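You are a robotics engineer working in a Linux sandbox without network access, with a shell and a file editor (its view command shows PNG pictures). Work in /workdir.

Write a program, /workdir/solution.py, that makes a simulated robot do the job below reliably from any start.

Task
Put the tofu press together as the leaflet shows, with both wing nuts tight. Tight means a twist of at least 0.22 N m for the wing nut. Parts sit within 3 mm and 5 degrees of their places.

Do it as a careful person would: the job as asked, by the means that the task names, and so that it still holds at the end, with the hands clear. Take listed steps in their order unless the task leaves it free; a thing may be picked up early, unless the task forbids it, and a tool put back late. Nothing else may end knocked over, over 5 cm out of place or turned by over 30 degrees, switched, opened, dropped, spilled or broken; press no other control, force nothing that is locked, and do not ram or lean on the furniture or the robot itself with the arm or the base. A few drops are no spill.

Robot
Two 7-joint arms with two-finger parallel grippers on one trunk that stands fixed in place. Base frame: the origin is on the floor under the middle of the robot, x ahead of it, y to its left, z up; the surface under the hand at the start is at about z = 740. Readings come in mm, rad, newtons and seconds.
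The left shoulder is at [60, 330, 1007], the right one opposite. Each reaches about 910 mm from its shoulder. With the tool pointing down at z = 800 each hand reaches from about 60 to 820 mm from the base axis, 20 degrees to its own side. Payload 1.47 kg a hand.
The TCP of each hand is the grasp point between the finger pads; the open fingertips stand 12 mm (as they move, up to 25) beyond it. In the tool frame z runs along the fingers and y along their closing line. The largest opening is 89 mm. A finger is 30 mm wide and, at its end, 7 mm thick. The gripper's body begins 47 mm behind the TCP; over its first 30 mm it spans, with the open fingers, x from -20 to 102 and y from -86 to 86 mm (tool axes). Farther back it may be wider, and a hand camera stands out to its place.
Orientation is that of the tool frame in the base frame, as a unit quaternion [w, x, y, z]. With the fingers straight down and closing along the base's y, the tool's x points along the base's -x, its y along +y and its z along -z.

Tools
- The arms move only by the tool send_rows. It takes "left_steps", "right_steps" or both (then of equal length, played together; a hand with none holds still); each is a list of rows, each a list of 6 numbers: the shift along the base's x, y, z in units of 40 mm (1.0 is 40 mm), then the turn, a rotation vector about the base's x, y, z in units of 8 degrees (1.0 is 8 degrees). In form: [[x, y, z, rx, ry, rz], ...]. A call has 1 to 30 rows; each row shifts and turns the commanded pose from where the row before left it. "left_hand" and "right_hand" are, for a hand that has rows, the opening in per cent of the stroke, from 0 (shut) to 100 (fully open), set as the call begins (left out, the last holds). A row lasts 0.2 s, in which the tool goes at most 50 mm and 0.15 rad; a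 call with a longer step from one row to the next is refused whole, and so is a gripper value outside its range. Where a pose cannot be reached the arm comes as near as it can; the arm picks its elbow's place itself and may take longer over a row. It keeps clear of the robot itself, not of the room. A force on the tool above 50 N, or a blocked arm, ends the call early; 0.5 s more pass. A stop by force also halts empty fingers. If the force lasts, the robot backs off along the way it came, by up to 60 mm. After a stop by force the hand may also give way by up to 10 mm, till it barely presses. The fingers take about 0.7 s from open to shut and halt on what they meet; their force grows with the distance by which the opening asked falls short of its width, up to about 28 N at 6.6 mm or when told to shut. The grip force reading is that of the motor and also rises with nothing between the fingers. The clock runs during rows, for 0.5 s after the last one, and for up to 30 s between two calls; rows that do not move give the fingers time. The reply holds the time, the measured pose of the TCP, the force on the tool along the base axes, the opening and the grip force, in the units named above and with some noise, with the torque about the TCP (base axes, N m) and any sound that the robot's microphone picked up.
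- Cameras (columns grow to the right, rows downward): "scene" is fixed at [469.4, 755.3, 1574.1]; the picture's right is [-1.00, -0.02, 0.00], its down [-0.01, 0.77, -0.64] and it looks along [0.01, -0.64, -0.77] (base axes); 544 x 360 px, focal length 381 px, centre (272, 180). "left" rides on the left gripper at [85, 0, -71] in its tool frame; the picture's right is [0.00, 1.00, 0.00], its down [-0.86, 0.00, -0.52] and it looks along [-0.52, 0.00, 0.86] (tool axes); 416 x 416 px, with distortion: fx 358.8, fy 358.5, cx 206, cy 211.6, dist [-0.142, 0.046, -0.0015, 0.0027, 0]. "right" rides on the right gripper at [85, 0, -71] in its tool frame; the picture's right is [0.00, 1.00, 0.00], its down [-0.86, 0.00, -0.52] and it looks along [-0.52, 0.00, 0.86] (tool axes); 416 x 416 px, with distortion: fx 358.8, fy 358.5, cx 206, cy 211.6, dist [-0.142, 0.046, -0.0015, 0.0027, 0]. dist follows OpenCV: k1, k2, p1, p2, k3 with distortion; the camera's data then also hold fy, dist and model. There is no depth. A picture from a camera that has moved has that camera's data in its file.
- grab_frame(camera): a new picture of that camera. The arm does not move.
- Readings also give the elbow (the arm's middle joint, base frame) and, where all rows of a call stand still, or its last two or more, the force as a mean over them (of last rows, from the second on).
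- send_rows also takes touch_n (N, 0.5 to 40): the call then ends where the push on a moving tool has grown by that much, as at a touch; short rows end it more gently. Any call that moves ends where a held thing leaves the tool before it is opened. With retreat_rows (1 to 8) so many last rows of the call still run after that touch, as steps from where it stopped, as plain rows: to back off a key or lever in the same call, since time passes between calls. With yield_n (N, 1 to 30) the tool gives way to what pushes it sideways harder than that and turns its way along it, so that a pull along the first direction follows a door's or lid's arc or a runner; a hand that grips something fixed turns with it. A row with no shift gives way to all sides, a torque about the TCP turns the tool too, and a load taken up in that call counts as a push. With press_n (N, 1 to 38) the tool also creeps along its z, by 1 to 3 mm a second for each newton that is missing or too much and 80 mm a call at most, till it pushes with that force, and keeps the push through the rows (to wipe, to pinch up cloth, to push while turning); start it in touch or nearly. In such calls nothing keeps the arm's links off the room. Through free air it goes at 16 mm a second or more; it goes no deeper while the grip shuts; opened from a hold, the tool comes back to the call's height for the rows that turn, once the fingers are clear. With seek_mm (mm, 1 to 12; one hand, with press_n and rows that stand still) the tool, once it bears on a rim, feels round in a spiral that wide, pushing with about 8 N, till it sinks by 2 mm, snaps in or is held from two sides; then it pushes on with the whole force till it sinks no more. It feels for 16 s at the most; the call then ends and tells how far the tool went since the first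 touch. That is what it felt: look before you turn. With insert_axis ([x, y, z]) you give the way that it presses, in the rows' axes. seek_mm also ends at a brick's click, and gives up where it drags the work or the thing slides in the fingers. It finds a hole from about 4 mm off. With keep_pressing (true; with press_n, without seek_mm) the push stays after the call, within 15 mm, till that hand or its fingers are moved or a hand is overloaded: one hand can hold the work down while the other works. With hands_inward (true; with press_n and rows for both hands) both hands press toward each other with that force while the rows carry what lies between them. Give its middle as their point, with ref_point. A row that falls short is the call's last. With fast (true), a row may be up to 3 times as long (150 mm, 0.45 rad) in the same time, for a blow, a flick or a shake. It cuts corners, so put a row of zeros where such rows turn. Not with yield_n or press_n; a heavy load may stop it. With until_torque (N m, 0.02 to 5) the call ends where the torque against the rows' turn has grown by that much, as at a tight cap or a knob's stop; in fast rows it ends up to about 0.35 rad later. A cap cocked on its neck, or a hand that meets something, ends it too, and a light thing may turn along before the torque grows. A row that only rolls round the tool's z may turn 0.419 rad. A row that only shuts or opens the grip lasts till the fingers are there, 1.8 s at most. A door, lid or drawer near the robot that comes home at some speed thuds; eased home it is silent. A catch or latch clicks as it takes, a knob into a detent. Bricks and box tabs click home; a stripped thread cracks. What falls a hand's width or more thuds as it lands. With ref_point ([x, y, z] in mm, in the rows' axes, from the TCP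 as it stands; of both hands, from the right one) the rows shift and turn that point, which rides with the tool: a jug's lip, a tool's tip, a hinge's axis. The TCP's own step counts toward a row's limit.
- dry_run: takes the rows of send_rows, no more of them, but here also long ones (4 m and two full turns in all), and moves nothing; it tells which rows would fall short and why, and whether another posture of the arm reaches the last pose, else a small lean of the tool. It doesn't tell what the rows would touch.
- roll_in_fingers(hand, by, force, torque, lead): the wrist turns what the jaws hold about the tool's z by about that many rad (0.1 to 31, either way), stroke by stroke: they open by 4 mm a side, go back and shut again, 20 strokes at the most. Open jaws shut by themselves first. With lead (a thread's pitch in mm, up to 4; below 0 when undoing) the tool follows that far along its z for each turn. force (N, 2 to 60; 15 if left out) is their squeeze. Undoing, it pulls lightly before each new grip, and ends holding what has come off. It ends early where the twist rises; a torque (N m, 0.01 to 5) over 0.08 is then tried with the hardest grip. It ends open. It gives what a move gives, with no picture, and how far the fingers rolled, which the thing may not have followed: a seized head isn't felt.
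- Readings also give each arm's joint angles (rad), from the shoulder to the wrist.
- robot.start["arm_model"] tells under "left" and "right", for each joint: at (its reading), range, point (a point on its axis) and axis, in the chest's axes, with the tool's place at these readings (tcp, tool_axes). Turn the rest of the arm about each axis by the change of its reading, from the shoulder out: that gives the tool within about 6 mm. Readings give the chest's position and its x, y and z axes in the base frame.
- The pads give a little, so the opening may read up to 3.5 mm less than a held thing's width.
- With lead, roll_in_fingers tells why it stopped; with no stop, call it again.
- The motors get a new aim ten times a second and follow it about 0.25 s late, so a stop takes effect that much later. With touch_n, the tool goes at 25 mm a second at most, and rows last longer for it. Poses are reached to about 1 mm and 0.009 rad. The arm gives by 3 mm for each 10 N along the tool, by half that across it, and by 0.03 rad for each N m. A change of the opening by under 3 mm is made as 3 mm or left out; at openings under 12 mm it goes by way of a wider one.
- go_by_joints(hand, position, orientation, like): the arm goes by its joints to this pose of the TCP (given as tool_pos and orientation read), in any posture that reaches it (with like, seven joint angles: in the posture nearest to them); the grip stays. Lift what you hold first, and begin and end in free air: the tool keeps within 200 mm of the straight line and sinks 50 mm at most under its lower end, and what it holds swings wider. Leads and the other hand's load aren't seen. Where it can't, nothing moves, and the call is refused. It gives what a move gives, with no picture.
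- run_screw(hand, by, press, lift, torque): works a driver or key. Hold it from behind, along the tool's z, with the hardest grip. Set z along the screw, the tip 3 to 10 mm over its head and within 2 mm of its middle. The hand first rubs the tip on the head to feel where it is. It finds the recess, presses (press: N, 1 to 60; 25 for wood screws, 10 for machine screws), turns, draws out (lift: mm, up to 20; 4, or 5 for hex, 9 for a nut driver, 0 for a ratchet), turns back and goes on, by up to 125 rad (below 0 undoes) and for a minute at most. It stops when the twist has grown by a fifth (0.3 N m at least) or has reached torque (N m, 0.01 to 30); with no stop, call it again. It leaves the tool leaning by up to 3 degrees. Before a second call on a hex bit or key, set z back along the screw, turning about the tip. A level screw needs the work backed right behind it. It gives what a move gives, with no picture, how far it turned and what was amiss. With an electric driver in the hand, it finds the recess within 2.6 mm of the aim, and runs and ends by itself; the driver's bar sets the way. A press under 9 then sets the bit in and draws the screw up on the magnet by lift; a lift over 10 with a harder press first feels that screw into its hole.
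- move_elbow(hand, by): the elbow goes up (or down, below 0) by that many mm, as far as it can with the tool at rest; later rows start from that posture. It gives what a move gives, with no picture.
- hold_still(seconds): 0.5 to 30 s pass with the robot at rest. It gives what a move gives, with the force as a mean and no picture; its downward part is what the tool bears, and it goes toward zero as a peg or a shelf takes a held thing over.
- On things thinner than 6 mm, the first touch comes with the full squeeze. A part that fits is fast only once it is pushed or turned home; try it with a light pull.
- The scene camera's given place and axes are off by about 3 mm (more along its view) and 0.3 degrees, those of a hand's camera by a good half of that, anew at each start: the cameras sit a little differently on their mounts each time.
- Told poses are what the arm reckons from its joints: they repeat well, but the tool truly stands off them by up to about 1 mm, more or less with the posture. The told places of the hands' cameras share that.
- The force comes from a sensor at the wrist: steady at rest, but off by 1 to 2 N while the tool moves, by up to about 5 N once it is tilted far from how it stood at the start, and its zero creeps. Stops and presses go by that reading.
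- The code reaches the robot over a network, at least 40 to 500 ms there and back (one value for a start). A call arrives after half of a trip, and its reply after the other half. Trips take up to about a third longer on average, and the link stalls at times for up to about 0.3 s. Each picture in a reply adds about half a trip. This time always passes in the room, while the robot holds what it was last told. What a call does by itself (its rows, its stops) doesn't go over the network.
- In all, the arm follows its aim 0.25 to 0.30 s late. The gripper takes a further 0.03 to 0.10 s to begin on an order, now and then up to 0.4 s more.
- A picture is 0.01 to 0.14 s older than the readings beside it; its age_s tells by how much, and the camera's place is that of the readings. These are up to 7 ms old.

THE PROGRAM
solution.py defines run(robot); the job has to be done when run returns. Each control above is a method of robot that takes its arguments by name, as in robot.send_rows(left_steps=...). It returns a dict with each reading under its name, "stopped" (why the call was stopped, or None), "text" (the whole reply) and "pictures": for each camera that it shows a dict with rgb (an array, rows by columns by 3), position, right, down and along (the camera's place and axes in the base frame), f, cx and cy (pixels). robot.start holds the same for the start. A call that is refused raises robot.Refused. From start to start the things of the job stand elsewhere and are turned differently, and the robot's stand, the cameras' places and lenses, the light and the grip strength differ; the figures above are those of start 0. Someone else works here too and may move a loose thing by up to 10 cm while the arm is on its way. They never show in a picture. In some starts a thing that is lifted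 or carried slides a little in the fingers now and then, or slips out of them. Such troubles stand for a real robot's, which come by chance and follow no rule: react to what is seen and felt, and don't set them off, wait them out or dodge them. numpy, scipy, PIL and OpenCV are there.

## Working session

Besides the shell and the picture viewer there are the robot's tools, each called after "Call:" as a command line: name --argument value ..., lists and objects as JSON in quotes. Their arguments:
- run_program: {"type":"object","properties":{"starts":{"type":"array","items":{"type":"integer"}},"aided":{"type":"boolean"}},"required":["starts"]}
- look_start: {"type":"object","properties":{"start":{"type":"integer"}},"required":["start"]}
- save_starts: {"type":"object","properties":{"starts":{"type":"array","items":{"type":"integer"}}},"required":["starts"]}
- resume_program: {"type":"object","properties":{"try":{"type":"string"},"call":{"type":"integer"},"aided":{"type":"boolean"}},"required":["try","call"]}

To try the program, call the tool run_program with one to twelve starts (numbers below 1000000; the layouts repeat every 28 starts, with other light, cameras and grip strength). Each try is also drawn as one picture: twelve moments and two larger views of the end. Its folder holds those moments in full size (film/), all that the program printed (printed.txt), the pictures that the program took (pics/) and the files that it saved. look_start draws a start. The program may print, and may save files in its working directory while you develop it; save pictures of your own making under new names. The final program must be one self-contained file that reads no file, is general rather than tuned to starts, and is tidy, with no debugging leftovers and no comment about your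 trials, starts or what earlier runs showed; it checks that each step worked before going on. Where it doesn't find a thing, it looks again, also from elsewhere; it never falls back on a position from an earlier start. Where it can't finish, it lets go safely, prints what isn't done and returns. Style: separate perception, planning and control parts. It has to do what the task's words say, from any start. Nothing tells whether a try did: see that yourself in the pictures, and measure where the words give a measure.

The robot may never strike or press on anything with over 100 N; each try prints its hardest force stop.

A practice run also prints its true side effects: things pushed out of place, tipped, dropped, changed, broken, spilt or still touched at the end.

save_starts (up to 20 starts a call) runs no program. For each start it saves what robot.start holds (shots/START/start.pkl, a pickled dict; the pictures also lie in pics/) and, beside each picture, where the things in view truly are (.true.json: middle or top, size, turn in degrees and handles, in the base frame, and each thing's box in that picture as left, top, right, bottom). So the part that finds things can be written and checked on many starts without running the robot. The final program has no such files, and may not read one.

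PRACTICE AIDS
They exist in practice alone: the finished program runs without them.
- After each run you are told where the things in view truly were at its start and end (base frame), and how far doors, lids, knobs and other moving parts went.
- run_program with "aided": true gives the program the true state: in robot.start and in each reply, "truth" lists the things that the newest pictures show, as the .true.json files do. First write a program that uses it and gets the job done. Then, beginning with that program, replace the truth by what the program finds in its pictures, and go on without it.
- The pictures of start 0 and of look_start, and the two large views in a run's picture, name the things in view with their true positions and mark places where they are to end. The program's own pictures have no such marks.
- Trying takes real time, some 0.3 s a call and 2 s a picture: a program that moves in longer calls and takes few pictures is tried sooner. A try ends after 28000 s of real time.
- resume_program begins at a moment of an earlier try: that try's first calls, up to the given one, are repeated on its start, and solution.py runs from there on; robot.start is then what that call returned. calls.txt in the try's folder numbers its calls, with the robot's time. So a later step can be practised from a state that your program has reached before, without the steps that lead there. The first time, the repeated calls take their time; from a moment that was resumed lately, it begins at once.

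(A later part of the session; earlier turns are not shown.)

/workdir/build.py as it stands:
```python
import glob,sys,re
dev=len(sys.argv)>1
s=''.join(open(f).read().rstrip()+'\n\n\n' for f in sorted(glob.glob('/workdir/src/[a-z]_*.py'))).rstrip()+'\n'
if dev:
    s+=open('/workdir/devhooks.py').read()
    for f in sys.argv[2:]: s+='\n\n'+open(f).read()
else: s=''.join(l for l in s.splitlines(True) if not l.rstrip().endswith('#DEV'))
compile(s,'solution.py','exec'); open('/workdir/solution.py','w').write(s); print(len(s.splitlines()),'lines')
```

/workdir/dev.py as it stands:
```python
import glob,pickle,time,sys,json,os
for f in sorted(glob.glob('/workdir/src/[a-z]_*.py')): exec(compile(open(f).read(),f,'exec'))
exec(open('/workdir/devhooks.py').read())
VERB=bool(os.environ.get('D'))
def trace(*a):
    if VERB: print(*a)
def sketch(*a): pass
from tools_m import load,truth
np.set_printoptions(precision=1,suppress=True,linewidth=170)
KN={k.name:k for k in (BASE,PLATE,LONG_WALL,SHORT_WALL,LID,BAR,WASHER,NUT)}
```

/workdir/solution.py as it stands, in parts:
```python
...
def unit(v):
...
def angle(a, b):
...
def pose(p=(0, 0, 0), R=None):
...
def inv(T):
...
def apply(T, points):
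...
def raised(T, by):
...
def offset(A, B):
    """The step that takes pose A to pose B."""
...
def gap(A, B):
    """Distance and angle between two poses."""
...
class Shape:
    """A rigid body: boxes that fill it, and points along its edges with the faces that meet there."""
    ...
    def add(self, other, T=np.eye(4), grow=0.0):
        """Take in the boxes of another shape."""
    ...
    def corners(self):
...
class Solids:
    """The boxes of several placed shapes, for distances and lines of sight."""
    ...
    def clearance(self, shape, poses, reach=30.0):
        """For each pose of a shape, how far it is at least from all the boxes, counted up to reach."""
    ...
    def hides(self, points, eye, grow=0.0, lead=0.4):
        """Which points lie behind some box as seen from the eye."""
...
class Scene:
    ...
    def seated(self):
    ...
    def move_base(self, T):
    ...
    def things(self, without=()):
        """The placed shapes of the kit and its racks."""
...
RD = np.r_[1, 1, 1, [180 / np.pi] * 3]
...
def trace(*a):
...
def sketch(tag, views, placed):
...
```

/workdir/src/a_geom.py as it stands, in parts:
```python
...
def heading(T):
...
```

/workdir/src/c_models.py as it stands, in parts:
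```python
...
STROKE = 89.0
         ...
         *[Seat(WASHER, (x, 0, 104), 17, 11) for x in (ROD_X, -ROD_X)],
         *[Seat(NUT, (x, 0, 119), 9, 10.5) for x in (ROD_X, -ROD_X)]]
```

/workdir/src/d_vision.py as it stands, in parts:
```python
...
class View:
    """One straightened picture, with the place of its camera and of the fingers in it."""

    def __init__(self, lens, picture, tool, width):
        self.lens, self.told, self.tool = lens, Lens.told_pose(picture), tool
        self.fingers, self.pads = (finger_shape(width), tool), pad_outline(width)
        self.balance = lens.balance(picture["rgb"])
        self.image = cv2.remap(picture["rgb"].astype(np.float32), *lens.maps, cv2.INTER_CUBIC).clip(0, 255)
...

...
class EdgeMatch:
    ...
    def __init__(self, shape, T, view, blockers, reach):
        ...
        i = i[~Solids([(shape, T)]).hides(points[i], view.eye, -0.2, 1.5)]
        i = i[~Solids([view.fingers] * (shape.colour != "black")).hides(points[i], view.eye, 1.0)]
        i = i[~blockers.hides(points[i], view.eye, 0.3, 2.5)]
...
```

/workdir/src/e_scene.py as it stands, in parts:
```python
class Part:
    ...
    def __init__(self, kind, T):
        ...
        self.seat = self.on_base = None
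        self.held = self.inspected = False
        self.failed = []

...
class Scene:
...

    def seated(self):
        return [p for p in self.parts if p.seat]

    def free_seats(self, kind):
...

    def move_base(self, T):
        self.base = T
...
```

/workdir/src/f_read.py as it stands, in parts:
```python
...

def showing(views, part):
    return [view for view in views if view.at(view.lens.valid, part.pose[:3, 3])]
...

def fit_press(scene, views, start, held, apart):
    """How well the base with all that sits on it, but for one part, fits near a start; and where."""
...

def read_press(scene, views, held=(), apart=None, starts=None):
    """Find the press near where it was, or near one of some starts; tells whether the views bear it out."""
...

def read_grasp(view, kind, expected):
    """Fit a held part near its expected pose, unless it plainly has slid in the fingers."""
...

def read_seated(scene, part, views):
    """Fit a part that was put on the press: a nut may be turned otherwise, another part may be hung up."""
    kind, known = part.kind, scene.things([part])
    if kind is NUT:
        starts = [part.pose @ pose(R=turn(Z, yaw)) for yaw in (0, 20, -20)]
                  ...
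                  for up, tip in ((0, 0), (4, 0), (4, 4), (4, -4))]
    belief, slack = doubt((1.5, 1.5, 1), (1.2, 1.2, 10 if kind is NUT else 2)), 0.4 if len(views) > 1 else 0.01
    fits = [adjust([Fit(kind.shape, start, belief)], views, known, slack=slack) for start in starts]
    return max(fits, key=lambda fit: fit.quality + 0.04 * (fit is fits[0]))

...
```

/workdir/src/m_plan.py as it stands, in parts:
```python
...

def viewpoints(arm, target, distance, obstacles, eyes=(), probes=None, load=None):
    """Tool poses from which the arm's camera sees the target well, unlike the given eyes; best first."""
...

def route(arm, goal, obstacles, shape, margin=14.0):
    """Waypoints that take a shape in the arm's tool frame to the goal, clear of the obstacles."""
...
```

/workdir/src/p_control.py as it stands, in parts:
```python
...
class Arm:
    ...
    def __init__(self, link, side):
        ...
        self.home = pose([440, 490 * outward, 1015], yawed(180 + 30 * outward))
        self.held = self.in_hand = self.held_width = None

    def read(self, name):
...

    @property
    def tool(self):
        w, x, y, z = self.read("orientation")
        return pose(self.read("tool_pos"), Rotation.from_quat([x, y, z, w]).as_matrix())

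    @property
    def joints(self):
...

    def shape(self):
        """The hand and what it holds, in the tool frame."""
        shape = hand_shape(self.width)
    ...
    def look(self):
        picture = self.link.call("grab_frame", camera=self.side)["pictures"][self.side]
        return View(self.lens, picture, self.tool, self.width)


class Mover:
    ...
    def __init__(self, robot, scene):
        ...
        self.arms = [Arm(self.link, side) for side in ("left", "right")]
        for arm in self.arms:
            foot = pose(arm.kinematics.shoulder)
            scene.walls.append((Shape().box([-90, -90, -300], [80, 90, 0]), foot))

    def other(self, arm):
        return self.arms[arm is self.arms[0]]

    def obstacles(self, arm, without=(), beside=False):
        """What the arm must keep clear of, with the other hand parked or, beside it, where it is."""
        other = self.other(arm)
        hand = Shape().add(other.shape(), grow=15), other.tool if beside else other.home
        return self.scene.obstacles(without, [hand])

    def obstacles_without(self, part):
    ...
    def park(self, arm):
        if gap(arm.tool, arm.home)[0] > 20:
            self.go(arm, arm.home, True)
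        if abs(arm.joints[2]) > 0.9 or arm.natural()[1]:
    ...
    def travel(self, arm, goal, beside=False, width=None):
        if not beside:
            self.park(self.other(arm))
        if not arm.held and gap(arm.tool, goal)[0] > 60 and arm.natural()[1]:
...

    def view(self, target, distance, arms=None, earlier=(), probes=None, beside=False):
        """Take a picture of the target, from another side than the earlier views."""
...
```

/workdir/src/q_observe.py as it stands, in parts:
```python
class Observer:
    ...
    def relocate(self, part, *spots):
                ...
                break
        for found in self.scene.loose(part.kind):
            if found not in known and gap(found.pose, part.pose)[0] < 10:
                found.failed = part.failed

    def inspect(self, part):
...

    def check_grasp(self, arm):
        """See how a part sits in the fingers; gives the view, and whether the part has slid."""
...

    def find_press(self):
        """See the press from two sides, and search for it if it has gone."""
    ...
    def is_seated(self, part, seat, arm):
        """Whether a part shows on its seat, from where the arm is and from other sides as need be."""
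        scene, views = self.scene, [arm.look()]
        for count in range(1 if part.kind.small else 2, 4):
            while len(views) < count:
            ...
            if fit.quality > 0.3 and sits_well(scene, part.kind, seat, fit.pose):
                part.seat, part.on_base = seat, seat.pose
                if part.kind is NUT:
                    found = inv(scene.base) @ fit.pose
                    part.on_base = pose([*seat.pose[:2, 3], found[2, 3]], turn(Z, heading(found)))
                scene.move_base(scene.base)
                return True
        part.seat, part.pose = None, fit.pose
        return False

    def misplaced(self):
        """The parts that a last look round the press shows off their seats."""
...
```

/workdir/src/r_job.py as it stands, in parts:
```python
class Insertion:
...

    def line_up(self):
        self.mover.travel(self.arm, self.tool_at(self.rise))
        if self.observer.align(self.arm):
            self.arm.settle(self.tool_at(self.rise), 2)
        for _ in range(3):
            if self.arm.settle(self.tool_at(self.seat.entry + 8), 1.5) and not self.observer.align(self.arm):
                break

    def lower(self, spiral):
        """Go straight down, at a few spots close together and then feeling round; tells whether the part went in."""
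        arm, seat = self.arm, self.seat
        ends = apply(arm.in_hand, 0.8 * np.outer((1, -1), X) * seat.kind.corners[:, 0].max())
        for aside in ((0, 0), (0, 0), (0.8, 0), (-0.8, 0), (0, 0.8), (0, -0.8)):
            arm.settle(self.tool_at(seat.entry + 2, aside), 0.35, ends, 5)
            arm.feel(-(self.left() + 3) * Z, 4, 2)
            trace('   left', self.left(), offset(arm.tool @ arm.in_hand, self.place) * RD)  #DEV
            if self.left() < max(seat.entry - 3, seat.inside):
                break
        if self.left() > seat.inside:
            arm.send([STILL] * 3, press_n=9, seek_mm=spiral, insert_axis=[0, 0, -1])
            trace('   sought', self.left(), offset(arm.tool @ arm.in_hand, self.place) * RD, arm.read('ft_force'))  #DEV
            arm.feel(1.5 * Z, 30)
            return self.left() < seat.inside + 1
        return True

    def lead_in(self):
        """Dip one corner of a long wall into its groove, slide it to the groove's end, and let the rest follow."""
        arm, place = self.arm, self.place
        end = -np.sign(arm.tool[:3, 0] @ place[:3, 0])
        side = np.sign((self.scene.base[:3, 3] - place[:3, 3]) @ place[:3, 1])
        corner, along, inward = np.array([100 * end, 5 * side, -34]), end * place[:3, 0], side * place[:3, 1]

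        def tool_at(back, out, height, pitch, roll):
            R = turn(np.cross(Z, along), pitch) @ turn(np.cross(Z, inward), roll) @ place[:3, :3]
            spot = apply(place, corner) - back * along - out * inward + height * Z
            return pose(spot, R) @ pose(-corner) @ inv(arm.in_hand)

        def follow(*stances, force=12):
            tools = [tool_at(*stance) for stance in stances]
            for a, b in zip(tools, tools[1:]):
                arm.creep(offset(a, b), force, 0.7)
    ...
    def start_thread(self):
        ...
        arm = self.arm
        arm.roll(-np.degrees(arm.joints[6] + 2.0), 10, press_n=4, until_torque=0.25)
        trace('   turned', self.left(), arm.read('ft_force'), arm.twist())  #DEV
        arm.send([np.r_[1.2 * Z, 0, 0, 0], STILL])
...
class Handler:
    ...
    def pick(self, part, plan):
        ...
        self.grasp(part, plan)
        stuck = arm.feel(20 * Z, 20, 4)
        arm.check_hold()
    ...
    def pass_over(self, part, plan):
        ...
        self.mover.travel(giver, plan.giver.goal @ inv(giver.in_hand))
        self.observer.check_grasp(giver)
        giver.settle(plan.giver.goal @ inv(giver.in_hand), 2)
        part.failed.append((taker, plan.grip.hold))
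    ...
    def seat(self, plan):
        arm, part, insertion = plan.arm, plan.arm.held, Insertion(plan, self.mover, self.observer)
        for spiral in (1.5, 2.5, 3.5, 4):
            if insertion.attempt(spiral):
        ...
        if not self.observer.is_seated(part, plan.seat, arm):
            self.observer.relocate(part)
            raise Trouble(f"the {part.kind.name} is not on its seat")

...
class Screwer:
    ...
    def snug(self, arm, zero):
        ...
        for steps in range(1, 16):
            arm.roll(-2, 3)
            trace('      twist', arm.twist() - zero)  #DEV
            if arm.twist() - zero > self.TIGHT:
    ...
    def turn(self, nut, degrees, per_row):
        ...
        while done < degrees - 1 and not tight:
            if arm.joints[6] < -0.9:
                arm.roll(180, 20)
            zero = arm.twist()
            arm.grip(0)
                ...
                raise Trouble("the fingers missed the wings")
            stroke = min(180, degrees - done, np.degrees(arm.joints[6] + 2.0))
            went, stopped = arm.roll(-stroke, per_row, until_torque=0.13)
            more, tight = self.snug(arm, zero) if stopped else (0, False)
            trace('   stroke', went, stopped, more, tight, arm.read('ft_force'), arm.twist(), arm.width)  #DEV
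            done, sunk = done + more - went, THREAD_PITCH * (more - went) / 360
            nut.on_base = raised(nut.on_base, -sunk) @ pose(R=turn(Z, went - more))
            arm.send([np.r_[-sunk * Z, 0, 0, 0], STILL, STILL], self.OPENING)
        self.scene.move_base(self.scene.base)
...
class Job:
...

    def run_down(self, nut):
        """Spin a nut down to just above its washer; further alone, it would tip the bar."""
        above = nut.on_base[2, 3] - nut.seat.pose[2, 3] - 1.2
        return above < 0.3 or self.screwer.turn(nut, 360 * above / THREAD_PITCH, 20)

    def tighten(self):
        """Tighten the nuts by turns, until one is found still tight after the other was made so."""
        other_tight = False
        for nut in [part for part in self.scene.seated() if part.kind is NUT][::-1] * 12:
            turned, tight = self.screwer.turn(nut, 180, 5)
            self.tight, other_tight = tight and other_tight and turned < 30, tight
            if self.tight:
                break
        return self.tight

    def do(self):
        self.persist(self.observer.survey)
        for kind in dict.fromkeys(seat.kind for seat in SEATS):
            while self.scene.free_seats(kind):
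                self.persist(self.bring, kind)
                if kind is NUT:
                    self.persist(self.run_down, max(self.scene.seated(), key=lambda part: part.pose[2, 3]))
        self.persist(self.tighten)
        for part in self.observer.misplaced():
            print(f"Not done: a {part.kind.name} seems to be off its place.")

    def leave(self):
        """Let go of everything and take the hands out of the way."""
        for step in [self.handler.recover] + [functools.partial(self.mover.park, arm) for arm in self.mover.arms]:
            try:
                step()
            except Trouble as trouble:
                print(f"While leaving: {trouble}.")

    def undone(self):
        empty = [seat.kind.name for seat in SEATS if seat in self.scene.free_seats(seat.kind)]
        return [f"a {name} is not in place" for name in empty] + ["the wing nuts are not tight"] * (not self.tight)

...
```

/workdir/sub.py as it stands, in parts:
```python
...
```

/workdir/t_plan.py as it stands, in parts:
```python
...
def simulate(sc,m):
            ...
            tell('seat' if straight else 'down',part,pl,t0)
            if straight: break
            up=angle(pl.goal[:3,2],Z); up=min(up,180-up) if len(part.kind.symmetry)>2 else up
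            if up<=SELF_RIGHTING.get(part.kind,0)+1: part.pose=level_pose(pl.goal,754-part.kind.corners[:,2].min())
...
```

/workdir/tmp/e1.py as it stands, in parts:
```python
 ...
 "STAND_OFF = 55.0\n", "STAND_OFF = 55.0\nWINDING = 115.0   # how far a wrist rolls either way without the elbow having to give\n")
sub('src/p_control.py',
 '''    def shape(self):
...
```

View /workdir/runs/014_start3/film.png

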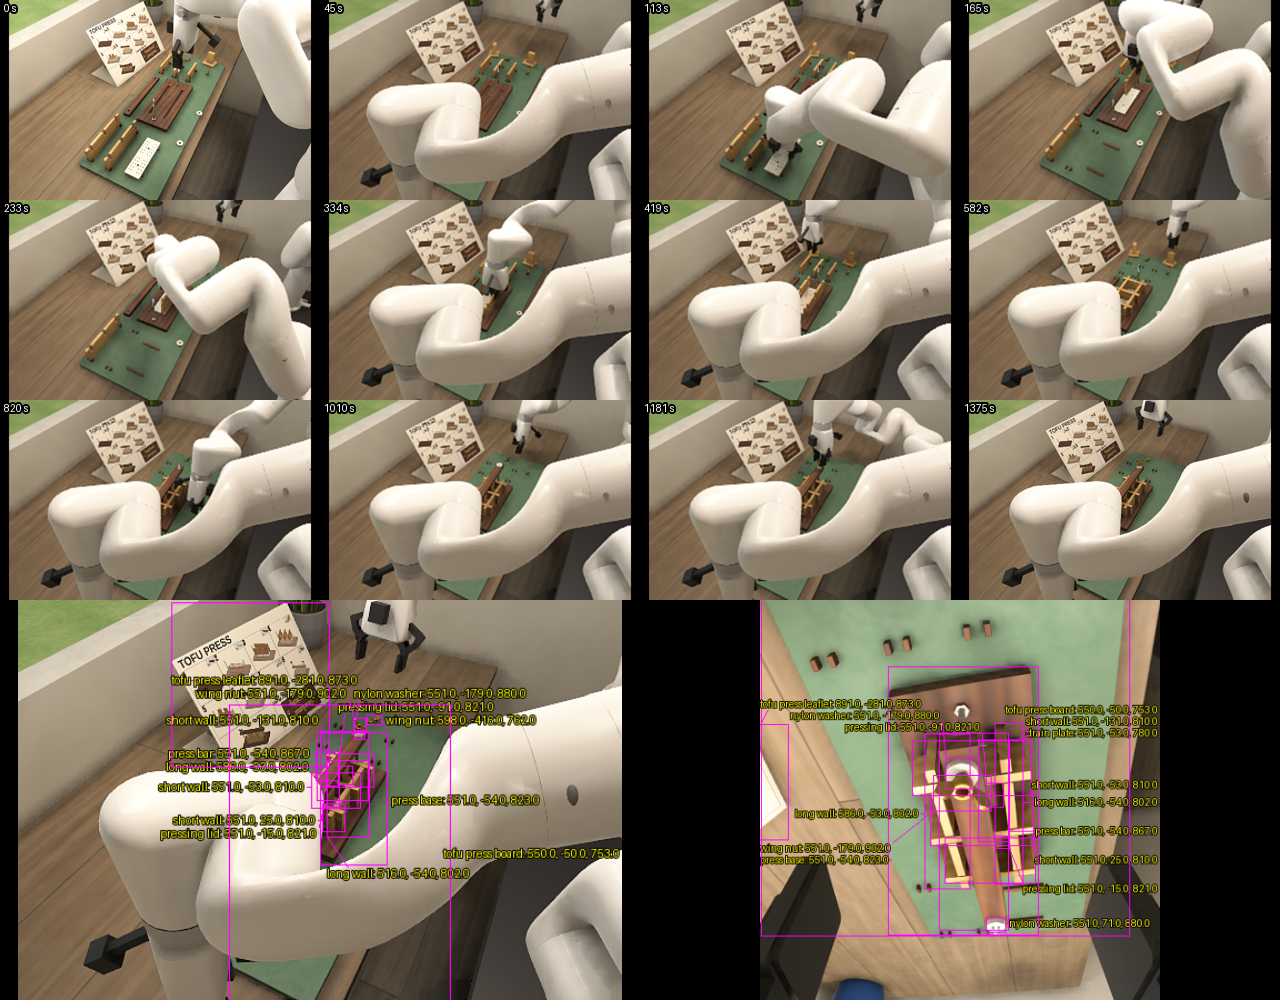

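```bash
cd /workdir && cat > tmp/e2.py <<'EOF'
from sub import *
# vision
sub('src/d_vision.py',
 '''    """One straightened picture, with the place of its camera and of the fingers in it."""

    def __init__(self, lens, picture, tool, width):''', '''    """One straightened picture, with the place of its camera, of the fingers in it and of the other hand."""

    def __init__(self, lens, picture, tool, width, other_hand=()):''',
 "        self.balance = lens.balance", "        self.hands = [self.fingers, *other_hand]\n        self.balance = lens.balance",
 'Solids([view.fingers] * (shape.colour != "black"))', 'Solids(view.hands * (shape.colour != "black"))')
cut('src/f_read.py', 'def fit_press(', 'def read_press(', '''def press_fits(scene, start, apart=None):
    """Beliefs in the base near a start and in all that sits on it, but for one part."""
    base = Fit(BASE.shape, level_pose(start, scene.table_z + BASE_TOP), doubt((3, 3, 0.7), (0.15, 0.15, 1)))
    return [base] + [Fit(part.kind.shape, base.guess @ part.on_base, doubt(0.5, 0.4), carrier=base)
                     for part in scene.seated() if part is not apart]


def fit_press(scene, views, start, held, apart):
    """How well the press fits near a start, and where."""
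    fits, known = press_fits(scene, start, apart), scene.things([BASE, *set(scene.seated()) - {apart}])
    base = adjust(fits, views, known + list(held), (9, 6, 4, 2.5, 1.5), anchored(views))
    return sum(fit.quality * fit.count for fit in fits) / (10 + sum(fit.count for fit in fits)), base.pose


''')
cut('src/f_read.py', 'def read_grasp(', 'def read_seated(', '''def read_grasp(scene, views, kind, expected):
    """Fit a held part, which may have slid in the fingers, with the press that ties a second view to the holder's."""
    R, pads = views[0].tool[:3, :3], apply(views[0].tool, 12 * Z)
    play = 1.5 if len(views) > 1 else 0.5
    belief = doubt((play, 0.3, play), (0.4, play, 3 * play if kind.small else 0.5), R)

    def fitted(start):
        fits = [Fit(kind.shape, start, belief)] + press_fits(scene, scene.base)
        adjust(fits, views, scene.things([BASE, *scene.seated()]), (7, 4, 2.5, 1.5), anchored(views))
        return fits[:2]

    held, base = fitted(expected)
    trace('   held q', held.quality, held.count, offset(inv(views[0].tool) @ expected, inv(views[0].tool) @ held.pose) * RD, len(views))  #DEV
    if held.quality < (0.5 if len(views) > 1 else 0.3):
        loose, known = doubt((5, 0.3, 5), (0.4, 6, 10 if kind.small else 0.5), R), scene.things()
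        starts = [pose(pads + R @ [aside, 0, 0] - down * Z, turn(R[:, 1], tip)) @ pose(-pads) @ expected
                  for aside, down, tip in itertools.product((0, 6, -6), range(0, 8 if kind.small else 29, 7),
                                                            (0, 6, -6, 13, -13, 20, -20, 30, -30))]
        best = max((adjust([Fit(kind.shape, T, loose)], views, known, (10, 5, 2.5), anchored(views, 0.1)) for T in starts),
                   key=lambda fit: fit.quality * min(fit.count, held.count))
        slid = fitted(best.pose)
        trace('   slid q', slid[0].quality, slid[0].count, offset(inv(views[0].tool) @ expected, inv(views[0].tool) @ slid[0].pose) * RD)  #DEV
        held, base = slid if slid[0].quality > held.quality + 0.08 else (held, base)
    return held, base


''')
sub('src/f_read.py',
 '''def showing(views''', '''def anchored(views, slack=0.7):
    """Slacks that keep the first view in place and let the others come to agree with it."""
    return np.r_[0.01, np.full(len(views) - 1, slack)]


def showing(views''',
 '''    belief, slack = doubt((1.5, 1.5, 1), (1.2, 1.2, 10 if kind is NUT else 2)), 0.4 if len(views) > 1 else 0.01
    fits = [adjust([Fit(kind.shape, start, belief)], views, known, slack=slack) for start in starts]
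''', '''    belief = doubt((1.5, 1.5, 1), (1.2, 1.2, 10 if kind is NUT else 2))
    fits = [adjust([Fit(kind.shape, start, belief)] + press_fits(scene, scene.base, part), views, known,
                   slack=anchored(views)) for start in starts]
''',
 "    kind, known = part.kind, scene.things([part])\n", "    kind, known = part.kind, scene.things([BASE, part, *scene.seated()])\n")
# planning
cut('src/m_plan.py', 'def viewpoints(', 'def route(', '''def viewpoints(arm, target, distance, obstacles, eyes=(), probes=None, screens=None, pitches=(-12, 3, 18), apart=45):
    """Tool poses from which the arm's camera sees the target past the screens, and apart from these eyes; best first."""
    camera = arm.lens.mount
    tools = np.array([pose(target, yawed(yaw, pitch)) @ pose(-camera[:3, 3] - distance * camera[:3, 2])
                      for yaw in range(0, 360, 20) for pitch in pitches])
    places = (tools @ camera)[:, :3, 3]
    cost = strain(arm.kinematics, tools, obstacles)
    cost[obstacles.clearance(hand_shape(STROKE), tools) < 20] = np.inf
    probes = np.array([target + 10 * Z]) if probes is None else probes
    for i in np.flatnonzero(np.isfinite(cost)):
        shift, spin = gap(arm.tool, tools[i])
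        cost[i] += 0.01 * shift + 0.03 * spin + 40 * (screens or obstacles).hides(probes, places[i], 0, 3).mean()
        cost[i] += sum(0.6 * max(0, apart - angle(places[i] - target, eye - target)) for eye in eyes)
    return [(cost[i], tools[i]) for i in np.argsort(cost) if np.isfinite(cost[i])]


def side_viewpoints(arm, holder, way, scene):
    """Poses from which an arm sees what the other holds across that one's line of sight, and out of its way."""
    kind, at = holder.held.kind, holder.tool @ holder.in_hand
    swept = [(Shape().add(holder.shape(), grow=15), tool) for tool in [holder.tool, *way]]
    obstacles = scene.obstacles(more=swept + [holder.kinematics.forearm(holder.joints)])
    screens = scene.obstacles(more=[(hand_shape(holder.width), holder.tool)])
    probes, eye = apply(at, kind.shape.edge[::5]), (holder.tool @ holder.lens.mount)[:3, 3]
    options = [(cost + 0.08 * further, tool) for further in (0, 45, 100) for cost, tool in
               viewpoints(arm, at[:3, 3] - 25 * Z, 205 + 0.6 * kind.radius + further, obstacles, [eye], probes, screens,
                          (5, 20, 35), 70)]
    return sorted(options, key=lambda option: option[0])


''')
# control
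sub('src/p_control.py',
 "        self.held = self.in_hand = self.held_width = None\n", "        self.other = self.held = self.in_hand = self.held_width = None\n",
 '''    def shape(self):
        """The hand and what''', '''    @property
    def parked(self):
        return gap(self.tool, self.home)[0] < 20

    def shape(self):
        """The hand and what''',
 "        return View(self.lens, picture, self.tool, self.width)\n",
 '''        return View(self.lens, picture, self.tool, self.width, [(hand_shape(self.other.width), self.other.tool)])

    def look_both(self):
        """This arm's view and, if the other one stands by, that one's too."""
        return [self.look()] + ([] if self.other.parked else [self.other.look()])
''',
 '''        for arm in self.arms:
            foot =''', '''        for arm, other in (self.arms, self.arms[::-1]):
            arm.other, foot = other,''',
 '''    def other(self, arm):
        return self.arms[arm is self.arms[0]]

''', '',
 '''        other = self.other(arm)
        hand = Shape().add(other.shape(), grow=15), other.tool if beside else other.home
        return self.scene.obstacles(without, [hand])
''', '''        other = arm.other
        hand = Shape().add(other.shape(), grow=15), other.tool if beside else other.home
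        return self.scene.obstacles(without, [hand] + [other.kinematics.forearm(other.joints)] * beside)
''',
 "        if gap(arm.tool, arm.home)[0] > 20:\n", "        if not arm.parked:\n",
 "self.park(self.other(arm))", "self.park(arm.other)")
cut('src/p_control.py', '    def view(self', None, '''    def reach_any(self, options, beside=False):
        """Take an open hand to the cheapest of some (cost, arm, pose) that it gets to; gives its arm, if any."""
        for _, arm, tool in sorted(options, key=lambda option: option[0]):
            try:
                self.travel(arm, tool, beside, STROKE)
                return arm
            except Trouble as trouble:
                print(f"Trying another viewpoint: {trouble}.")
        return None

    def view(self, target, distance, arms=None, earlier=(), probes=None):
        """Take a picture of the target, from another side than the earlier views."""
        eyes = [view.eye for view in earlier]
        arm = self.reach_any([(cost + 4 * arm.parked, arm, tool) for arm in arms or self.arms
                              for cost, tool in viewpoints(arm, target, distance, self.obstacles(arm), eyes, probes)[:3]])
        if arm:
            return arm.look()
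        if distance > 420:
            raise Trouble("no viewpoint can be reached")
        nearer = target + 25 * unit((np.array([400, 0, 0]) - target) * [1, 1, 0])
        return self.view(nearer, distance + 35, arms, earlier, probes)

    def stand_by(self, arm, way):
        """Post an arm to watch what the other one holds, out of the way of these poses of that one's tool."""
        options = side_viewpoints(arm, arm.other, way, self.scene)[:5]
        if not self.reach_any([(cost, arm, tool) for cost, tool in options], True):
            self.park(arm)


''')
# observer
cut('src/q_observe.py', '    def check_grasp(', '    def find_press(', '''    def check_grasp(self, arm, views):
        """Make out how a part sits in the fingers; gives how far it has slid, and where the base shows beside it."""
        kind, before = arm.held.kind, arm.tool @ arm.in_hand
        held, base = read_grasp(self.scene, views, kind, before)
        sketch('align', views, [(kind.shape, held.pose), (BASE.shape, base.pose)] + [(p.kind.shape, base.pose @ p.on_base) for p in self.scene.seated()])  #DEV
        arm.check_hold()
        if held.quality < 0.22:
            raise Trouble(f"the {kind.name} is not held as it should be")
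        arm.in_hand = inv(arm.tool) @ held.pose
        return np.linalg.norm(apply(held.pose - before, kind.corners), axis=1).max(), base.pose

    def confirm_held(self, giver, taker):
        """See a part that one hand holds out from where the other sets out to take it."""
        part, views = giver.held, taker.look_both()
        fit = Fit(part.kind.shape, giver.tool @ giver.in_hand, doubt(2.5, 1.5))
        adjust([fit], views, [], (10, 6, 4, 2.5, 1.5), anchored(views))
        trace('   held out', offset(fit.guess, fit.pose) * RD, 'q %.2f n %d' % (fit.quality, fit.count))  #DEV
        sketch('pass', views, [(part.kind.shape, fit.pose)])  #DEV
        if fit.quality < 0.3:
            raise Trouble(f"the {part.kind.name} is not held as it should be")
        part.pose = fit.pose

    def align(self, arm):
        """See where the press is and how a part sits in the fingers; gives how far the part has slid."""
        views = arm.look_both()
        self.press_in_doubt = not read_press(self.scene, views, [(arm.held.kind.shape, arm.tool @ arm.in_hand)])
        if self.press_in_doubt:
            raise Trouble("the press is not where it was")
        slid, base = self.check_grasp(arm, views)
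        self.scene.move_base(base)
        return slid

''')
sub('src/q_observe.py', '''        scene, views = self.scene, [arm.look()]
        for count in range(1 if part.kind.small else 2, 4):''', '''        scene, views = self.scene, arm.look_both()
        for count in range(max(len(views), 2 - part.kind.small), len(views) + 3):''')
# job
cut('src/r_job.py', '    def line_up(self', '    def lead_in(self', '''    def line_up(self):
        """Bring the part close above its seat, with the other arm's camera watching from the side."""
        arm, low = self.arm, self.seat.entry + 8
        self.mover.travel(arm, self.tool_at(self.rise))
        self.mover.stand_by(arm.other, [self.tool_at(low), self.tool_at(0), backed(self.tool_at(0), 45)])
        for look in range(4):
            slid = self.observer.align(arm)
            if self.scene.obstacles().clearance(hand_shape(arm.width), [self.tool_at(self.depth() + 5)])[0] < 0:
                raise Trouble(f"the {self.seat.kind.name} has slid too far in the fingers")
            if look and slid < 3:
                return
            if slid > 8:
                arm.settle(self.tool_at(self.rise), 2)
            arm.settle(self.tool_at(low), 1.5)

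    def depth(self):
        """How low to aim: past the seat, but short of it with a washer, since a push would tip the bar."""
        if self.seat.kind is not WASHER:
            return -3
        fingers = apply(self.tool_at(0), finger_shape(self.arm.width).corners())
        return 1.5 + max(0, self.place[2, 3] - 4 - fingers[..., 2].min())

    def lower(self, spiral):
        """Go straight down, at a few spots close together and then feeling round; tells whether the part went in."""
        arm, seat = self.arm, self.seat
        ends = apply(arm.in_hand, 0.8 * np.outer((1, -1), X) * seat.kind.corners[:, 0].max())
        for aside in ((0, 0), (0, 0), (0.8, 0), (-0.8, 0), (0, 0.8), (0, -0.8)):
            arm.settle(self.tool_at(seat.entry + 2, aside), 0.35, ends, 5)
            arm.feel((self.depth() - self.left()) * Z, 4, 2)
            trace('   left', self.left(), offset(arm.tool @ arm.in_hand, self.place) * RD)  #DEV
            if self.left() < max(seat.entry - 5, seat.inside):
                break
        if self.left() > seat.inside and spiral:
            arm.send([STILL] * 3, press_n=9, seek_mm=spiral, insert_axis=[0, 0, -1])
            trace('   sought', self.left(), offset(arm.tool @ arm.in_hand, self.place) * RD, arm.read('ft_force'))  #DEV
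            arm.feel(1.5 * Z, 30)
            return self.left() < seat.inside + 1.5
        return self.left() < seat.inside

''')
sub('src/r_job.py',
 "        arm.roll(-np.degrees(arm.joints[6] + 2.0), 10, press_n=4, until_torque=0.25)\n",
 "        self.mover.park(arm.other)\n        arm.roll(WINDING - arm.winding, 10, press_n=4, until_torque=0.25)\n",
 "        self.observer.check_grasp(giver)\n", "        self.observer.check_grasp(giver, [giver.look()])\n",
 "for spiral in (1.5, 2.5, 3.5, 4):", "for spiral in (0, 0, 2, 3.5):",
 "            arm.roll(-2, 3)\n", "            arm.roll(2, 3)\n",
 '''            if arm.joints[6] < -0.9:
                arm.roll(180, 20)
''', '''            if arm.winding > WINDING - 63:
                arm.roll(-180, 20)
''',
 '''            stroke = min(180, degrees - done, np.degrees(arm.joints[6] + 2.0))
            went, stopped = arm.roll(-stroke, per_row, until_torque=0.13)
''', '''            went, stopped = arm.roll(min(180, degrees - done, WINDING - arm.winding), per_row, until_torque=0.13)
''',
 '''            done, sunk = done + more - went, THREAD_PITCH * (more - went) / 360
            nut.on_base = raised(nut.on_base, -sunk) @ pose(R=turn(Z, went - more))
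''', '''            done, sunk = done + went + more, THREAD_PITCH * (went + more) / 360
            nut.on_base = raised(nut.on_base, -sunk) @ pose(R=turn(Z, -went - more))
''')
sub('src/c_models.py', "119), 9, 10.5)", "119), 9, 8.3)")
EOF
python tmp/e2.py && grep -n "foot" src/p_control.py && python build.py dev && python -c "import ast;ast.parse(open('solution.py').read())"
```

```text
165:            arm.other, foot = other, pose(arm.kinematics.shoulder)
166:            scene.walls.append((Shape().box([-90, -90, -300], [80, 90, 0]), foot))
2527 lines
```

```bash
cd /workdir && cat > tmp/e3.py <<'EOF'
from sub import *
sub('src/e_scene.py', "        self.held = self.inspected = False\n", "        self.held = self.inspected = self.run_down = False\n",
 '''    def seated(self):
        return [p for p in self.parts if p.seat]
''', '''    def seated(self, kind=None):
        return [p for p in self.parts if p.seat and kind in (None, p.kind)]
''',
 '''    def move_base(self, T):''', '''    def settle(self, part, seat, T):
        """Note that a part seen at T is on its seat; a nut keeps its height on the rod and its turn."""
        part.seat, part.on_base, found = seat, seat.pose, inv(self.base) @ T
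        if part.kind is NUT:
            part.on_base = pose([*seat.pose[:2, 3], found[2, 3]], turn(Z, heading(found)))
        self.move_base(self.base)

    def move_base(self, T):''')
sub('src/q_observe.py', '''                part.seat, part.on_base = seat, seat.pose
                if part.kind is NUT:
                    found = inv(scene.base) @ fit.pose
                    part.on_base = pose([*seat.pose[:2, 3], found[2, 3]], turn(Z, heading(found)))
                scene.move_base(scene.base)
''', '''                scene.settle(part, seat, fit.pose)
''',
 '''        part.seat, part.pose = None, fit.pose
        return False
''', '''        part.seat, part.pose = None, fit.pose
        self.relocate(part)
        return False
''',
 '''        for found in self.scene.loose(part.kind):
            if found not in known and gap(found.pose, part.pose)[0] < 10:
                found.failed = part.failed
''', '''        for found in set(self.scene.loose(part.kind)) - set(known):
            if gap(found.pose, part.pose)[0] < 10:
                found.failed = part.failed
            for seat in self.scene.free_seats(part.kind):
                if sits_well(self.scene, part.kind, seat, found.pose):
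                    self.scene.settle(found, seat, found.pose)
''',
 '"""Whether a part shows on its seat, from where the arm is and from other sides as need be."""',
 '"""Whether a part shows on its seat, from where the arms are or from other sides; else it is found anew."""')
sub('src/r_job.py', "            self.observer.relocate(part)\n            raise Trouble(f\"the {part.kind.name} is not on its seat\")", "            raise Trouble(f\"the {part.kind.name} is not on its seat\")",
 "arm.feel(20 * Z, 20, 4)", "arm.feel(20 * Z, 7, 4)",
 '''            except Trouble as trouble:
                print(f"Trying again: {trouble}.")
                trace('TROUBLE', trouble)  #DEV
''', '''            except Exception as trouble:
                print(f"Trying again: {trouble}.")
                trace('TROUBLE', trouble if isinstance(trouble, Trouble) else __import__('traceback').format_exc())  #DEV
''',
 '''            except Trouble as trouble:
                print(f"While leaving''', '''            except Exception as trouble:
                print(f"While leaving''')
cut('src/r_job.py', '    def run_down(self', '    def leave(self', '''    def run_down(self, nut):
        """Spin a nut down to just above its washer; further alone, it would tip the bar."""
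        above = nut.on_base[2, 3] - nut.seat.pose[2, 3] - 1.2
        if above > 0.3:
            self.screwer.turn(nut, 360 * above / THREAD_PITCH, 20)
        nut.run_down = True
        return True

    def tighten(self):
        """Tighten the nuts by turns, until one is found still tight after the other was made so."""
        other_tight = False
        for nut in self.scene.seated(NUT)[::-1] * 12:
            turned, tight = self.screwer.turn(nut, 180, 5)
            self.tight, other_tight = tight and other_tight and turned < 30, tight
            if self.tight:
                break
        return self.tight

    def advance(self):
        """Take the next step that the state of the press calls for; tells whether it got done."""
        for nut in self.scene.seated(NUT):
            if not nut.run_down:
                return self.run_down(nut)
        for seat in SEATS:
            if seat in self.scene.free_seats(seat.kind):
                return self.bring(seat.kind)
        return self.tighten()

    def do(self):
        self.persist(self.observer.survey)
        for _ in range(2 * len(SEATS)):
            if not self.tight:
                self.persist(self.advance)
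        for part in self.observer.misplaced():
            print(f"Not done: a {part.kind.name} seems to be off its place.")

''')
sub('t_plan.py', "            if straight: break\n", """            if pl.giver: print('      PASS',pl.giver.goal[:3,3].round())
            if straight:
                a=pl.arm; part.held=True; a.held=part; a.in_hand=inv(pl.grip.hold)
                def put(a,T,w):
                    x,y,z,ww=Rotation.from_matrix(T[:3,:3]).as_quat(); r=m.link.readings
                    r[a.side+'_tool_pos']=T[:3,3]; r[a.side+'_orientation']=[ww,x,y,z]; r[a.side+'_joint angles']=a.kinematics.solve([T])[0][0]; r[a.side+'_gripper_width']=w
                at=lambda h: raised(pl.goal,h)@pl.grip.hold
                put(a,at(pl.rise),pl.grip.width); put(a.other,a.other.home,89); t0=time.time()
                o=side_viewpoints(a.other,a,[at(pl.seat.entry+8),at(0),backed(at(0),45)],sc); ok=None
                for k,(c,T) in enumerate(o[:5]):
                    try: route(a.other,T,m.obstacles(a.other,beside=True),a.other.shape()); ok=k; break
                    except Trouble: pass
                if V_ or ok is None or o[ok][0]>35:
                    P=raised(pl.goal,pl.rise)[:3,3]; e=(T@a.lens.mount)[:3,3] if o else P
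                    print('      helper',part.kind.name,a.other.side[0],len(o),ok,ok is not None and ('cost %.0f'%c,(e-P).round(),'apart %.0f'%angle(e-P,(a.tool@a.lens.mount)[:3,3]-P)),'%.1fs'%(time.time()-t0))
                put(a,a.home,89); a.held=None; part.held=False
                break
""")
EOF
python tmp/e3.py && ls tmp/scene*.pkl && V=1 python t_plan.py 32 2>&1 | cut -c1-200
```

```text
tmp/scene0.pkl
tmp/scene2.pkl
tmp/scene32.pkl
tmp/scene35.pkl
tmp/scene38.pkl
tmp/scene44.pkl
tmp/scene49.pkl
tmp/scene52.pkl
tmp/scene55.pkl
32
   seat drain plate [556. 294. 766.] 0 l cost 8 w 58  lean 0 0 skew 0 goal [600.   0. 780.] 0 rise 51.5 1.4s
      helper drain plate r 0 None False 0.3s
   seat long wall [646. 294. 788.] 0 l cost 3 w 10  lean 0 0 skew 0 goal [565.   0. 802.] 0 rise 61 1.8s
      helper long wall r 0 None False 0.2s
   seat long wall [726. 294. 788.] 0 l cost 5 w 10  lean 0 0 skew 0 goal [635.  -0. 802.] 0 rise 61 0.8s
      helper long wall r 0 None False 0.1s
   seat short wall [ 575. -244.  780.] 0 r cost 2 w 10  lean 0 0 skew 0 goal [600.   0. 810.] 0 rise 69.7 3.9s
      helper short wall l 0 None False 0.1s
   seat short wall [ 725. -245.  780.] 0 r cost 18 w 10  lean 30 30 skew 0 goal [600.  78. 810.] 0 rise 69.7 2.6s
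      helper short wall l 0 None False 0.1s
   seat short wall [ 650. -245.  780.] 0 r cost 19 w 10  lean 15 15 skew 0 goal [600. -78. 810.] 0 rise 69.7 1.4s
      helper short wall l 0 None False 0.3s
   seat pressing lid [ 537. -399.  791.] 0 r cost 2 w 20  lean 0 0 skew 0 goal [600. -39. 821.] 0 rise 97 1.2s
      helper pressing lid l 0 None False 0.1s
   seat pressing lid [ 747. -381.  791.] 0 r cost 9 w 20  lean 15 15 skew 0 goal [600.  39. 821.] 0 rise 97 0.4s
      helper pressing lid l 0 None False 0.1s
   seat press bar [726.  -1. 763.] 1 l cost 21 w 30  lean 15 15 skew 0 goal [600.   0. 867.] 0 rise 80 1.7s
      helper press bar r 4 0 ('cost 40', array([ -3., -21., 312.]), 'apart 67') 0.1s
   seat nylon washer [ 498. -105.  758.] 0 l cost 13 w 24.5  lean 0 0 skew 0 goal [600. 125. 880.] 0 rise 62 3.4s
      helper nylon washer r 0 None False 0.3s
   down nylon washer [432. 270. 752.] 89 l cost 53 w 8  lean 3 45 skew 0 goal [481.  89. 765.] 45 rise 40 6.2s
   seat nylon washer [481.  89. 758.] 0 r cost 13 w 24.5  lean 0 0 skew 0 goal [ 600. -125.  880.] 0 rise 62 3.4s
      helper nylon washer l 0 None False 0.2s
   seat wing nut [ 505. -300.  765.] 0 r cost 6 w 15.5  lean 0 0 skew 0 goal [ 600. -125.  895.] 0 rise 54 0.2s
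      helper wing nut l 0 None False 0.2s
   down wing nut [ 486. -234.  762.] 90 l cost 65 w 42  lean 30 36 skew 0 goal [496. 299. 767.] 24 rise 40 2.4s
   seat wing nut [496. 299. 765.] 0 l cost 6 w 15.5  lean 0 0 skew 0 goal [600. 125. 895.] 0 rise 54 0.1s
      helper wing nut r 0 None False 0.1s
   total 34s
```

```bash
cd /workdir && cat > tmp/t_side.py <<'EOF'
from t_plan import *
sc=scene_from_rec(32); m=Mover(FR(load(4)),sc)
pl,part=plan_next(sc,PLATE,m.arms,m.obstacles_without)
a=pl.arm; part.held=True; a.held=part; a.in_hand=inv(pl.grip.hold)
def put(a,T,w):
    x,y,z,ww=Rotation.from_matrix(T[:3,:3]).as_quat(); r=m.link.readings
    r[a.side+'_tool_pos']=T[:3,3]; r[a.side+'_orientation']=[ww,x,y,z]; r[a.side+'_joint angles']=a.kinematics.solve([T])[0][0]; r[a.side+'_gripper_width']=w
at=lambda h: raised(pl.goal,h)@pl.grip.hold
put(a,at(pl.rise),pl.grip.width); put(a.other,a.other.home,89)
print(a.tool, a.kinematics.forward(np.array([a.joints]))[1][0].round())
h=a; arm=a.other
swept = [(Shape().add(h.shape(), grow=15), tool) for tool in [h.tool, at(14),at(0),backed(at(0),45)]]
ob=sc.obstacles(more=swept+[h.kinematics.forearm(h.joints)])
target=(h.tool@h.in_hand)[:3,3]-25*Z; cam=arm.lens.mount
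for d in (260,310,360):
  for pitch in (-35,-20,5,20,35):
    tools=np.array([pose(target, yawed(yaw, pitch)) @ pose(-cam[:3, 3] - d * cam[:3, 2]) for yaw in range(0,360,20)])
    print(d,pitch,(tools[0]@cam)[:3,3]-target,'\n  s',' '.join('%3.0f'%x for x in strain(arm.kinematics,tools,ob)),'\n  c',' '.join('%3.0f'%x for x in ob.clearance(hand_shape(89),tools)))
EOF
cp tmp/t_side.py t_side.py; python t_side.py
```

```text
[[ -0.   -1.    0.  600. ]
 [ -1.    0.    0.    0. ]
 [ -0.    0.   -1.  849.7]
 [  0.    0.    0.    1. ]] [[  60.  330. 1007.]
 [  60.  330. 1007.]
 [ 215.  235. 1237.]
 [ 250.  214. 1205.]
 [ 535.   40. 1096.]
 [ 535.   40. 1096.]
 [ 600.    0. 1000.]]
260 -35 [-237.7    0.6  105.3] 
  s   0   9  14   0   0   1   5 inf inf inf inf inf inf inf inf inf inf inf 
  c  15  25  18 -15 -11  -8 -14  17   7 -16  26  23  10  17  20  -7 -69 -60
260 -20 [-202.4    0.6  163.2] 
  s   8 inf inf   9   1   1   2 inf inf inf inf inf inf inf inf inf inf inf 
  c -47 -11 -24 -36 -11 -11 -38 -24  -8   3  -7 -24 -17  -2 -16 -47 -93 -96
260 5 [-114.5    0.6  233.5] 
  s inf inf inf inf inf inf inf inf inf inf inf inf inf inf inf inf inf inf 
  c -77 -88 -88 -88 -86 -86 -88 -88 -88 -77 -88 -88 -88 -86 -86 -88 -88 -88
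260 20 [-50.1   0.6 255.1] 
  s inf inf inf inf inf inf inf inf inf   1   1 inf inf inf inf inf inf inf 
  c -76 -91 -97 -97 -83 -83 -97 -97 -90 -76 -91 -97 -97 -83 -83 -97 -97 -90
260 35 [ 17.6   0.6 259.4] 
  s inf inf inf inf inf inf inf inf inf   0   2   2   0   1   1   4 inf inf 
  c -80 -85 -87 -86 -82 -82 -87 -97 -93 -80 -85 -87 -86 -82 -82 -87 -87 -84
310 -35 [-283.5    0.8  125.5] 
  s   0  11  17   0   0   1   9 inf inf inf inf inf inf inf inf inf inf inf 
  c  30  30  30  25  29  29  26  30 -24 -37  30  30  30  30  30  10 -70 -55
310 -20 [-241.3    0.8  194.6] 
  s   7  21 inf   9   1   1   6 inf inf inf inf inf inf inf inf inf inf inf 
  c -29  20  15  -6  -5  -5  -4  15  28  18  29  15  18  30   6 -41 -84 -82
310 5 [-136.5    0.8  278.3] 
  s  18 inf inf  20  11   2   3   5   7   8   9   9   8   7   6   4   2  10 
  c -77 -77 -80 -79 -77 -77 -79 -80 -77 -77 -77 -80 -79 -77 -77 -79 -80 -77
310 20 [-59.8   0.8 304.2] 
  s inf inf inf inf inf  12   4   2   2   1   1   1   1   2   2   4  11 inf 
  c -86 -87 -87 -87 -87 -87 -87 -87 -87 -86 -87 -87 -87 -87 -87 -87 -87 -87
310 35 [ 21.    0.8 309.3] 
  s inf inf inf inf inf inf inf inf inf   1   0   0   0   1   2   6 inf inf 
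  c -56 -56 -56 -56 -56 -56 -74 -92 -89 -62 -56 -56 -56 -56 -56 -56 -56 -56
360 -35 [-329.2    0.9  145.7] 
  s   0  25  32   0   0   2 inf inf inf inf inf inf inf inf inf inf inf   1 
  c  30  30  30  30  30  30  30  15 -55 -43   9  30  30  30  30  27 -71 -50
360 -20 [-280.2    0.9  226. ] 
  s   6  21 inf   8   1   2   9 inf inf inf inf inf inf inf inf inf inf   1 
  c -14  30  30  30  30  30  30  30  17  -8  30  30  30  30  29 -22 -85 -81
360 5 [-158.5    0.9  323.2] 
  s  18 inf inf  19  10   4   7   9 inf inf inf inf inf inf inf   7   5   9 
  c -51 -53 -45 -42 -36 -36 -42 -45 -36 -32 -36 -45 -42 -36 -51 -51 -50 -52
360 20 [-69.4   0.9 353.2] 
  s inf inf inf inf inf inf   7   3   2   2   2   2   2   2   3   7 inf inf 
  c -61 -61 -61 -61 -61 -61 -61 -61 -61 -61 -61 -61 -61 -61 -61 -61 -61 -61
360 35 [ 24.4   0.9 359.2] 
  s inf inf inf inf inf inf inf   2   1   1   0   0   1   1   2   9 inf inf 
  c -24 -34 -42 -39 -28 -56 -54 -81 -77 -53 -44 -42 -39 -26 -27 -39 -42 -34
```

```bash
cd /workdir && python - <<'EOF'
from sub import *
sub('src/m_plan.py', "(5, 20, 35), 70)]", "(-50, -36, -22), 70)]", "grow=15), tool) for tool in [holder.tool", "grow=10), tool) for tool in [holder.tool",
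 "for further in (0, 45, 100)", "for further in (0, 35, 70, 115)", "205 + 0.6 * kind.radius + further", "235 + 0.35 * kind.radius + further")
EOF
V=1 python t_plan.py 32 2>&1 | grep helper | cut -c1-200; python t_plan.py 2 55 2>&1 | cut -c1-200
```

```text
      helper drain plate r 43 1 ('cost 17', array([-263.,    1.,   15.]), 'apart 88') 0.4s
      helper long wall r 54 0 ('cost 15', array([-252.,    1.,   80.]), 'apart 77') 0.1s
      helper long wall r 42 0 ('cost 17', array([-269.,    1.,   16.]), 'apart 88') 0.2s
      helper short wall l 51 0 ('cost 9', array([-41., 232.,  76.]), 'apart 82') 0.2s
      helper short wall l 40 0 ('cost 10', array([-44., 249.,  16.]), 'apart 88') 0.2s
      helper short wall l 41 0 ('cost 11', array([-44., 249.,  16.]), 'apart 90') 0.2s
      helper pressing lid l 37 0 ('cost 13', array([-251.,    0.,   16.]), 'apart 87') 0.2s
      helper pressing lid l 53 0 ('cost 13', array([-126.,  218.,   16.]), 'apart 66') 0.2s
      helper press bar r 56 0 ('cost 11', array([-143., -245.,   18.]), 'apart 138') 0.2s
      helper nylon washer r 31 0 ('cost 30', array([ -48., -268.,   16.]), 'apart 44') 0.3s
      helper nylon washer l 30 0 ('cost 32', array([-47., 267.,  19.]), 'apart 45') 0.3s
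      helper wing nut l 29 0 ('cost 29', array([-137.,  237.,   19.]), 'apart 42') 0.2s
      helper wing nut r 44 0 ('cost 11', array([ -43., -237.,   11.]), 'apart 132') 0.2s
2
   seat long wall [775. 295. 788.] 0 l cost 29 w 10  lean 16 15 skew 4 goal [685.  -0. 802.] 0 rise 61 0.4s
   seat short wall [ 776. -245.  780.] 0 r cost 38 w 10  lean 30 30 skew -4 goal [650. -78. 810.] 0 rise 69.7 1.4s
   seat press bar [775.   0. 763.] 0 l cost 49 w 30  lean 16 15 skew -5 goal [650.   0. 867.] 0 rise 80 2.2s
   down wing nut [475.   7. 750.] 85 l cost 54 w 30.0 rough lean 0 0 skew 0 goal [545. 299. 764.] 85 rise 40 5.2s
   down wing nut [545. 299. 762.] 90 l cost 59 w 42  lean 40 34 skew 0 goal [620. 300. 766.] 16 rise 40 2.6s
   total 39s
55
   down press bar [692.  78. 755.] 90 l cost 44 w 18  lean 15 50 skew 0 goal [365. -10. 794.] 140 rise 40 0.7s
      helper wing nut l 40 0 ('cost 39', array([-136.,  239.,   18.]), 'apart 42') 0.3s
   down wing nut [ 425. -322.  761.] 89 r cost 57 w 42  lean 29 36 skew 0 goal [ 395. -160.  767.] 24 rise 40 2.8s
   total 49s
```

```bash
cd /workdir && sed -i 's/(-50, -36, -22), 70)/(-44, -33, -22), 60)/' src/m_plan.py && python resume.py 012_start3 51
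```

```text
2552 lines
resume 012_start3 call 51
```

Call:
resume_program --try "012_start3" --call 51

```text
start 3: the program ran to its end; ended at 1818 s after 690 calls; force stops 0; side effects: none; picture: runs/015_start3/film.png
truly, at the start (base frame, mm): drain plate middle [505.0, 245.0, 765.0], turned -90.0 degrees; long wall middle [595.0, 245.0, 788.0], turned -90.0 degrees; long wall middle [675.0, 245.0, 788.0], turned -90.0 degrees; short wall middle [525.0, -295.0, 780.0], turned -90.0 degrees; short wall middle [600.0, -295.0, 780.0], turned -90.0 degrees; short wall middle [675.0, -295.0, 780.0], turned -90.0 degrees; pressing lid middle [473.0, -444.0, 791.0], turned -11.0 degrees; pressing lid middle [687.0, -440.0, 791.0], turned 103.0 degrees; press bar middle [675.0, -50.0, 763.0], turned -90.0 degrees; nylon washer middle [397.0, -60.0, 758.0], turned 174.0 degrees; nylon washer middle [411.0, 124.0, 758.0], turned 34.0 degrees; wing nut middle [596.0, -417.0, 762.0], turned 45.0 degrees; wing nut middle [455.0, -350.0, 765.0], turned -90.0 degrees; press base middle [550.0, -50.0, 823.0], turned -90.0 degrees; tofu press board middle [550.0, -50.0, 753.0], turned -90.0 degrees
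truly, at the end (base frame, mm): drain plate middle [550.0, -51.0, 780.0], turned -90.0 degrees; long wall middle [515.0, -51.0, 802.0], turned 90.0 degrees; long wall middle [585.0, -51.0, 802.0], turned 90.0 degrees; short wall middle [550.0, 27.0, 810.0], turned 180.0 degrees; short wall middle [550.0, -129.0, 810.0], turned 0.0 degrees; short wall middle [550.0, -51.0, 810.0], turned 180.0 degrees; pressing lid middle [551.0, -90.0, 821.0], turned 90.0 degrees; pressing lid middle [550.0, -12.0, 821.0], turned -91.0 degrees; press bar middle [551.0, -50.0, 867.0], turned 90.0 degrees; nylon washer middle [550.0, -176.0, 880.0], turned -90.0 degrees; wing nut middle [612.0, 246.0, 762.0], turned 102.0 degrees; wing nut middle [549.0, -176.0, 896.0], turned 68.0 degrees
Trying another viewpoint: no free way for the hand.
Trying another viewpoint: no free way for the hand.
Trying another viewpoint: the right hand was stopped 4 mm and 21 degrees from its aim.
Trying another viewpoint: no free way for the hand.
Giving up: a step failed again and again.
Not done: a wing nut is not in place; the wing nuts are not tight.
```

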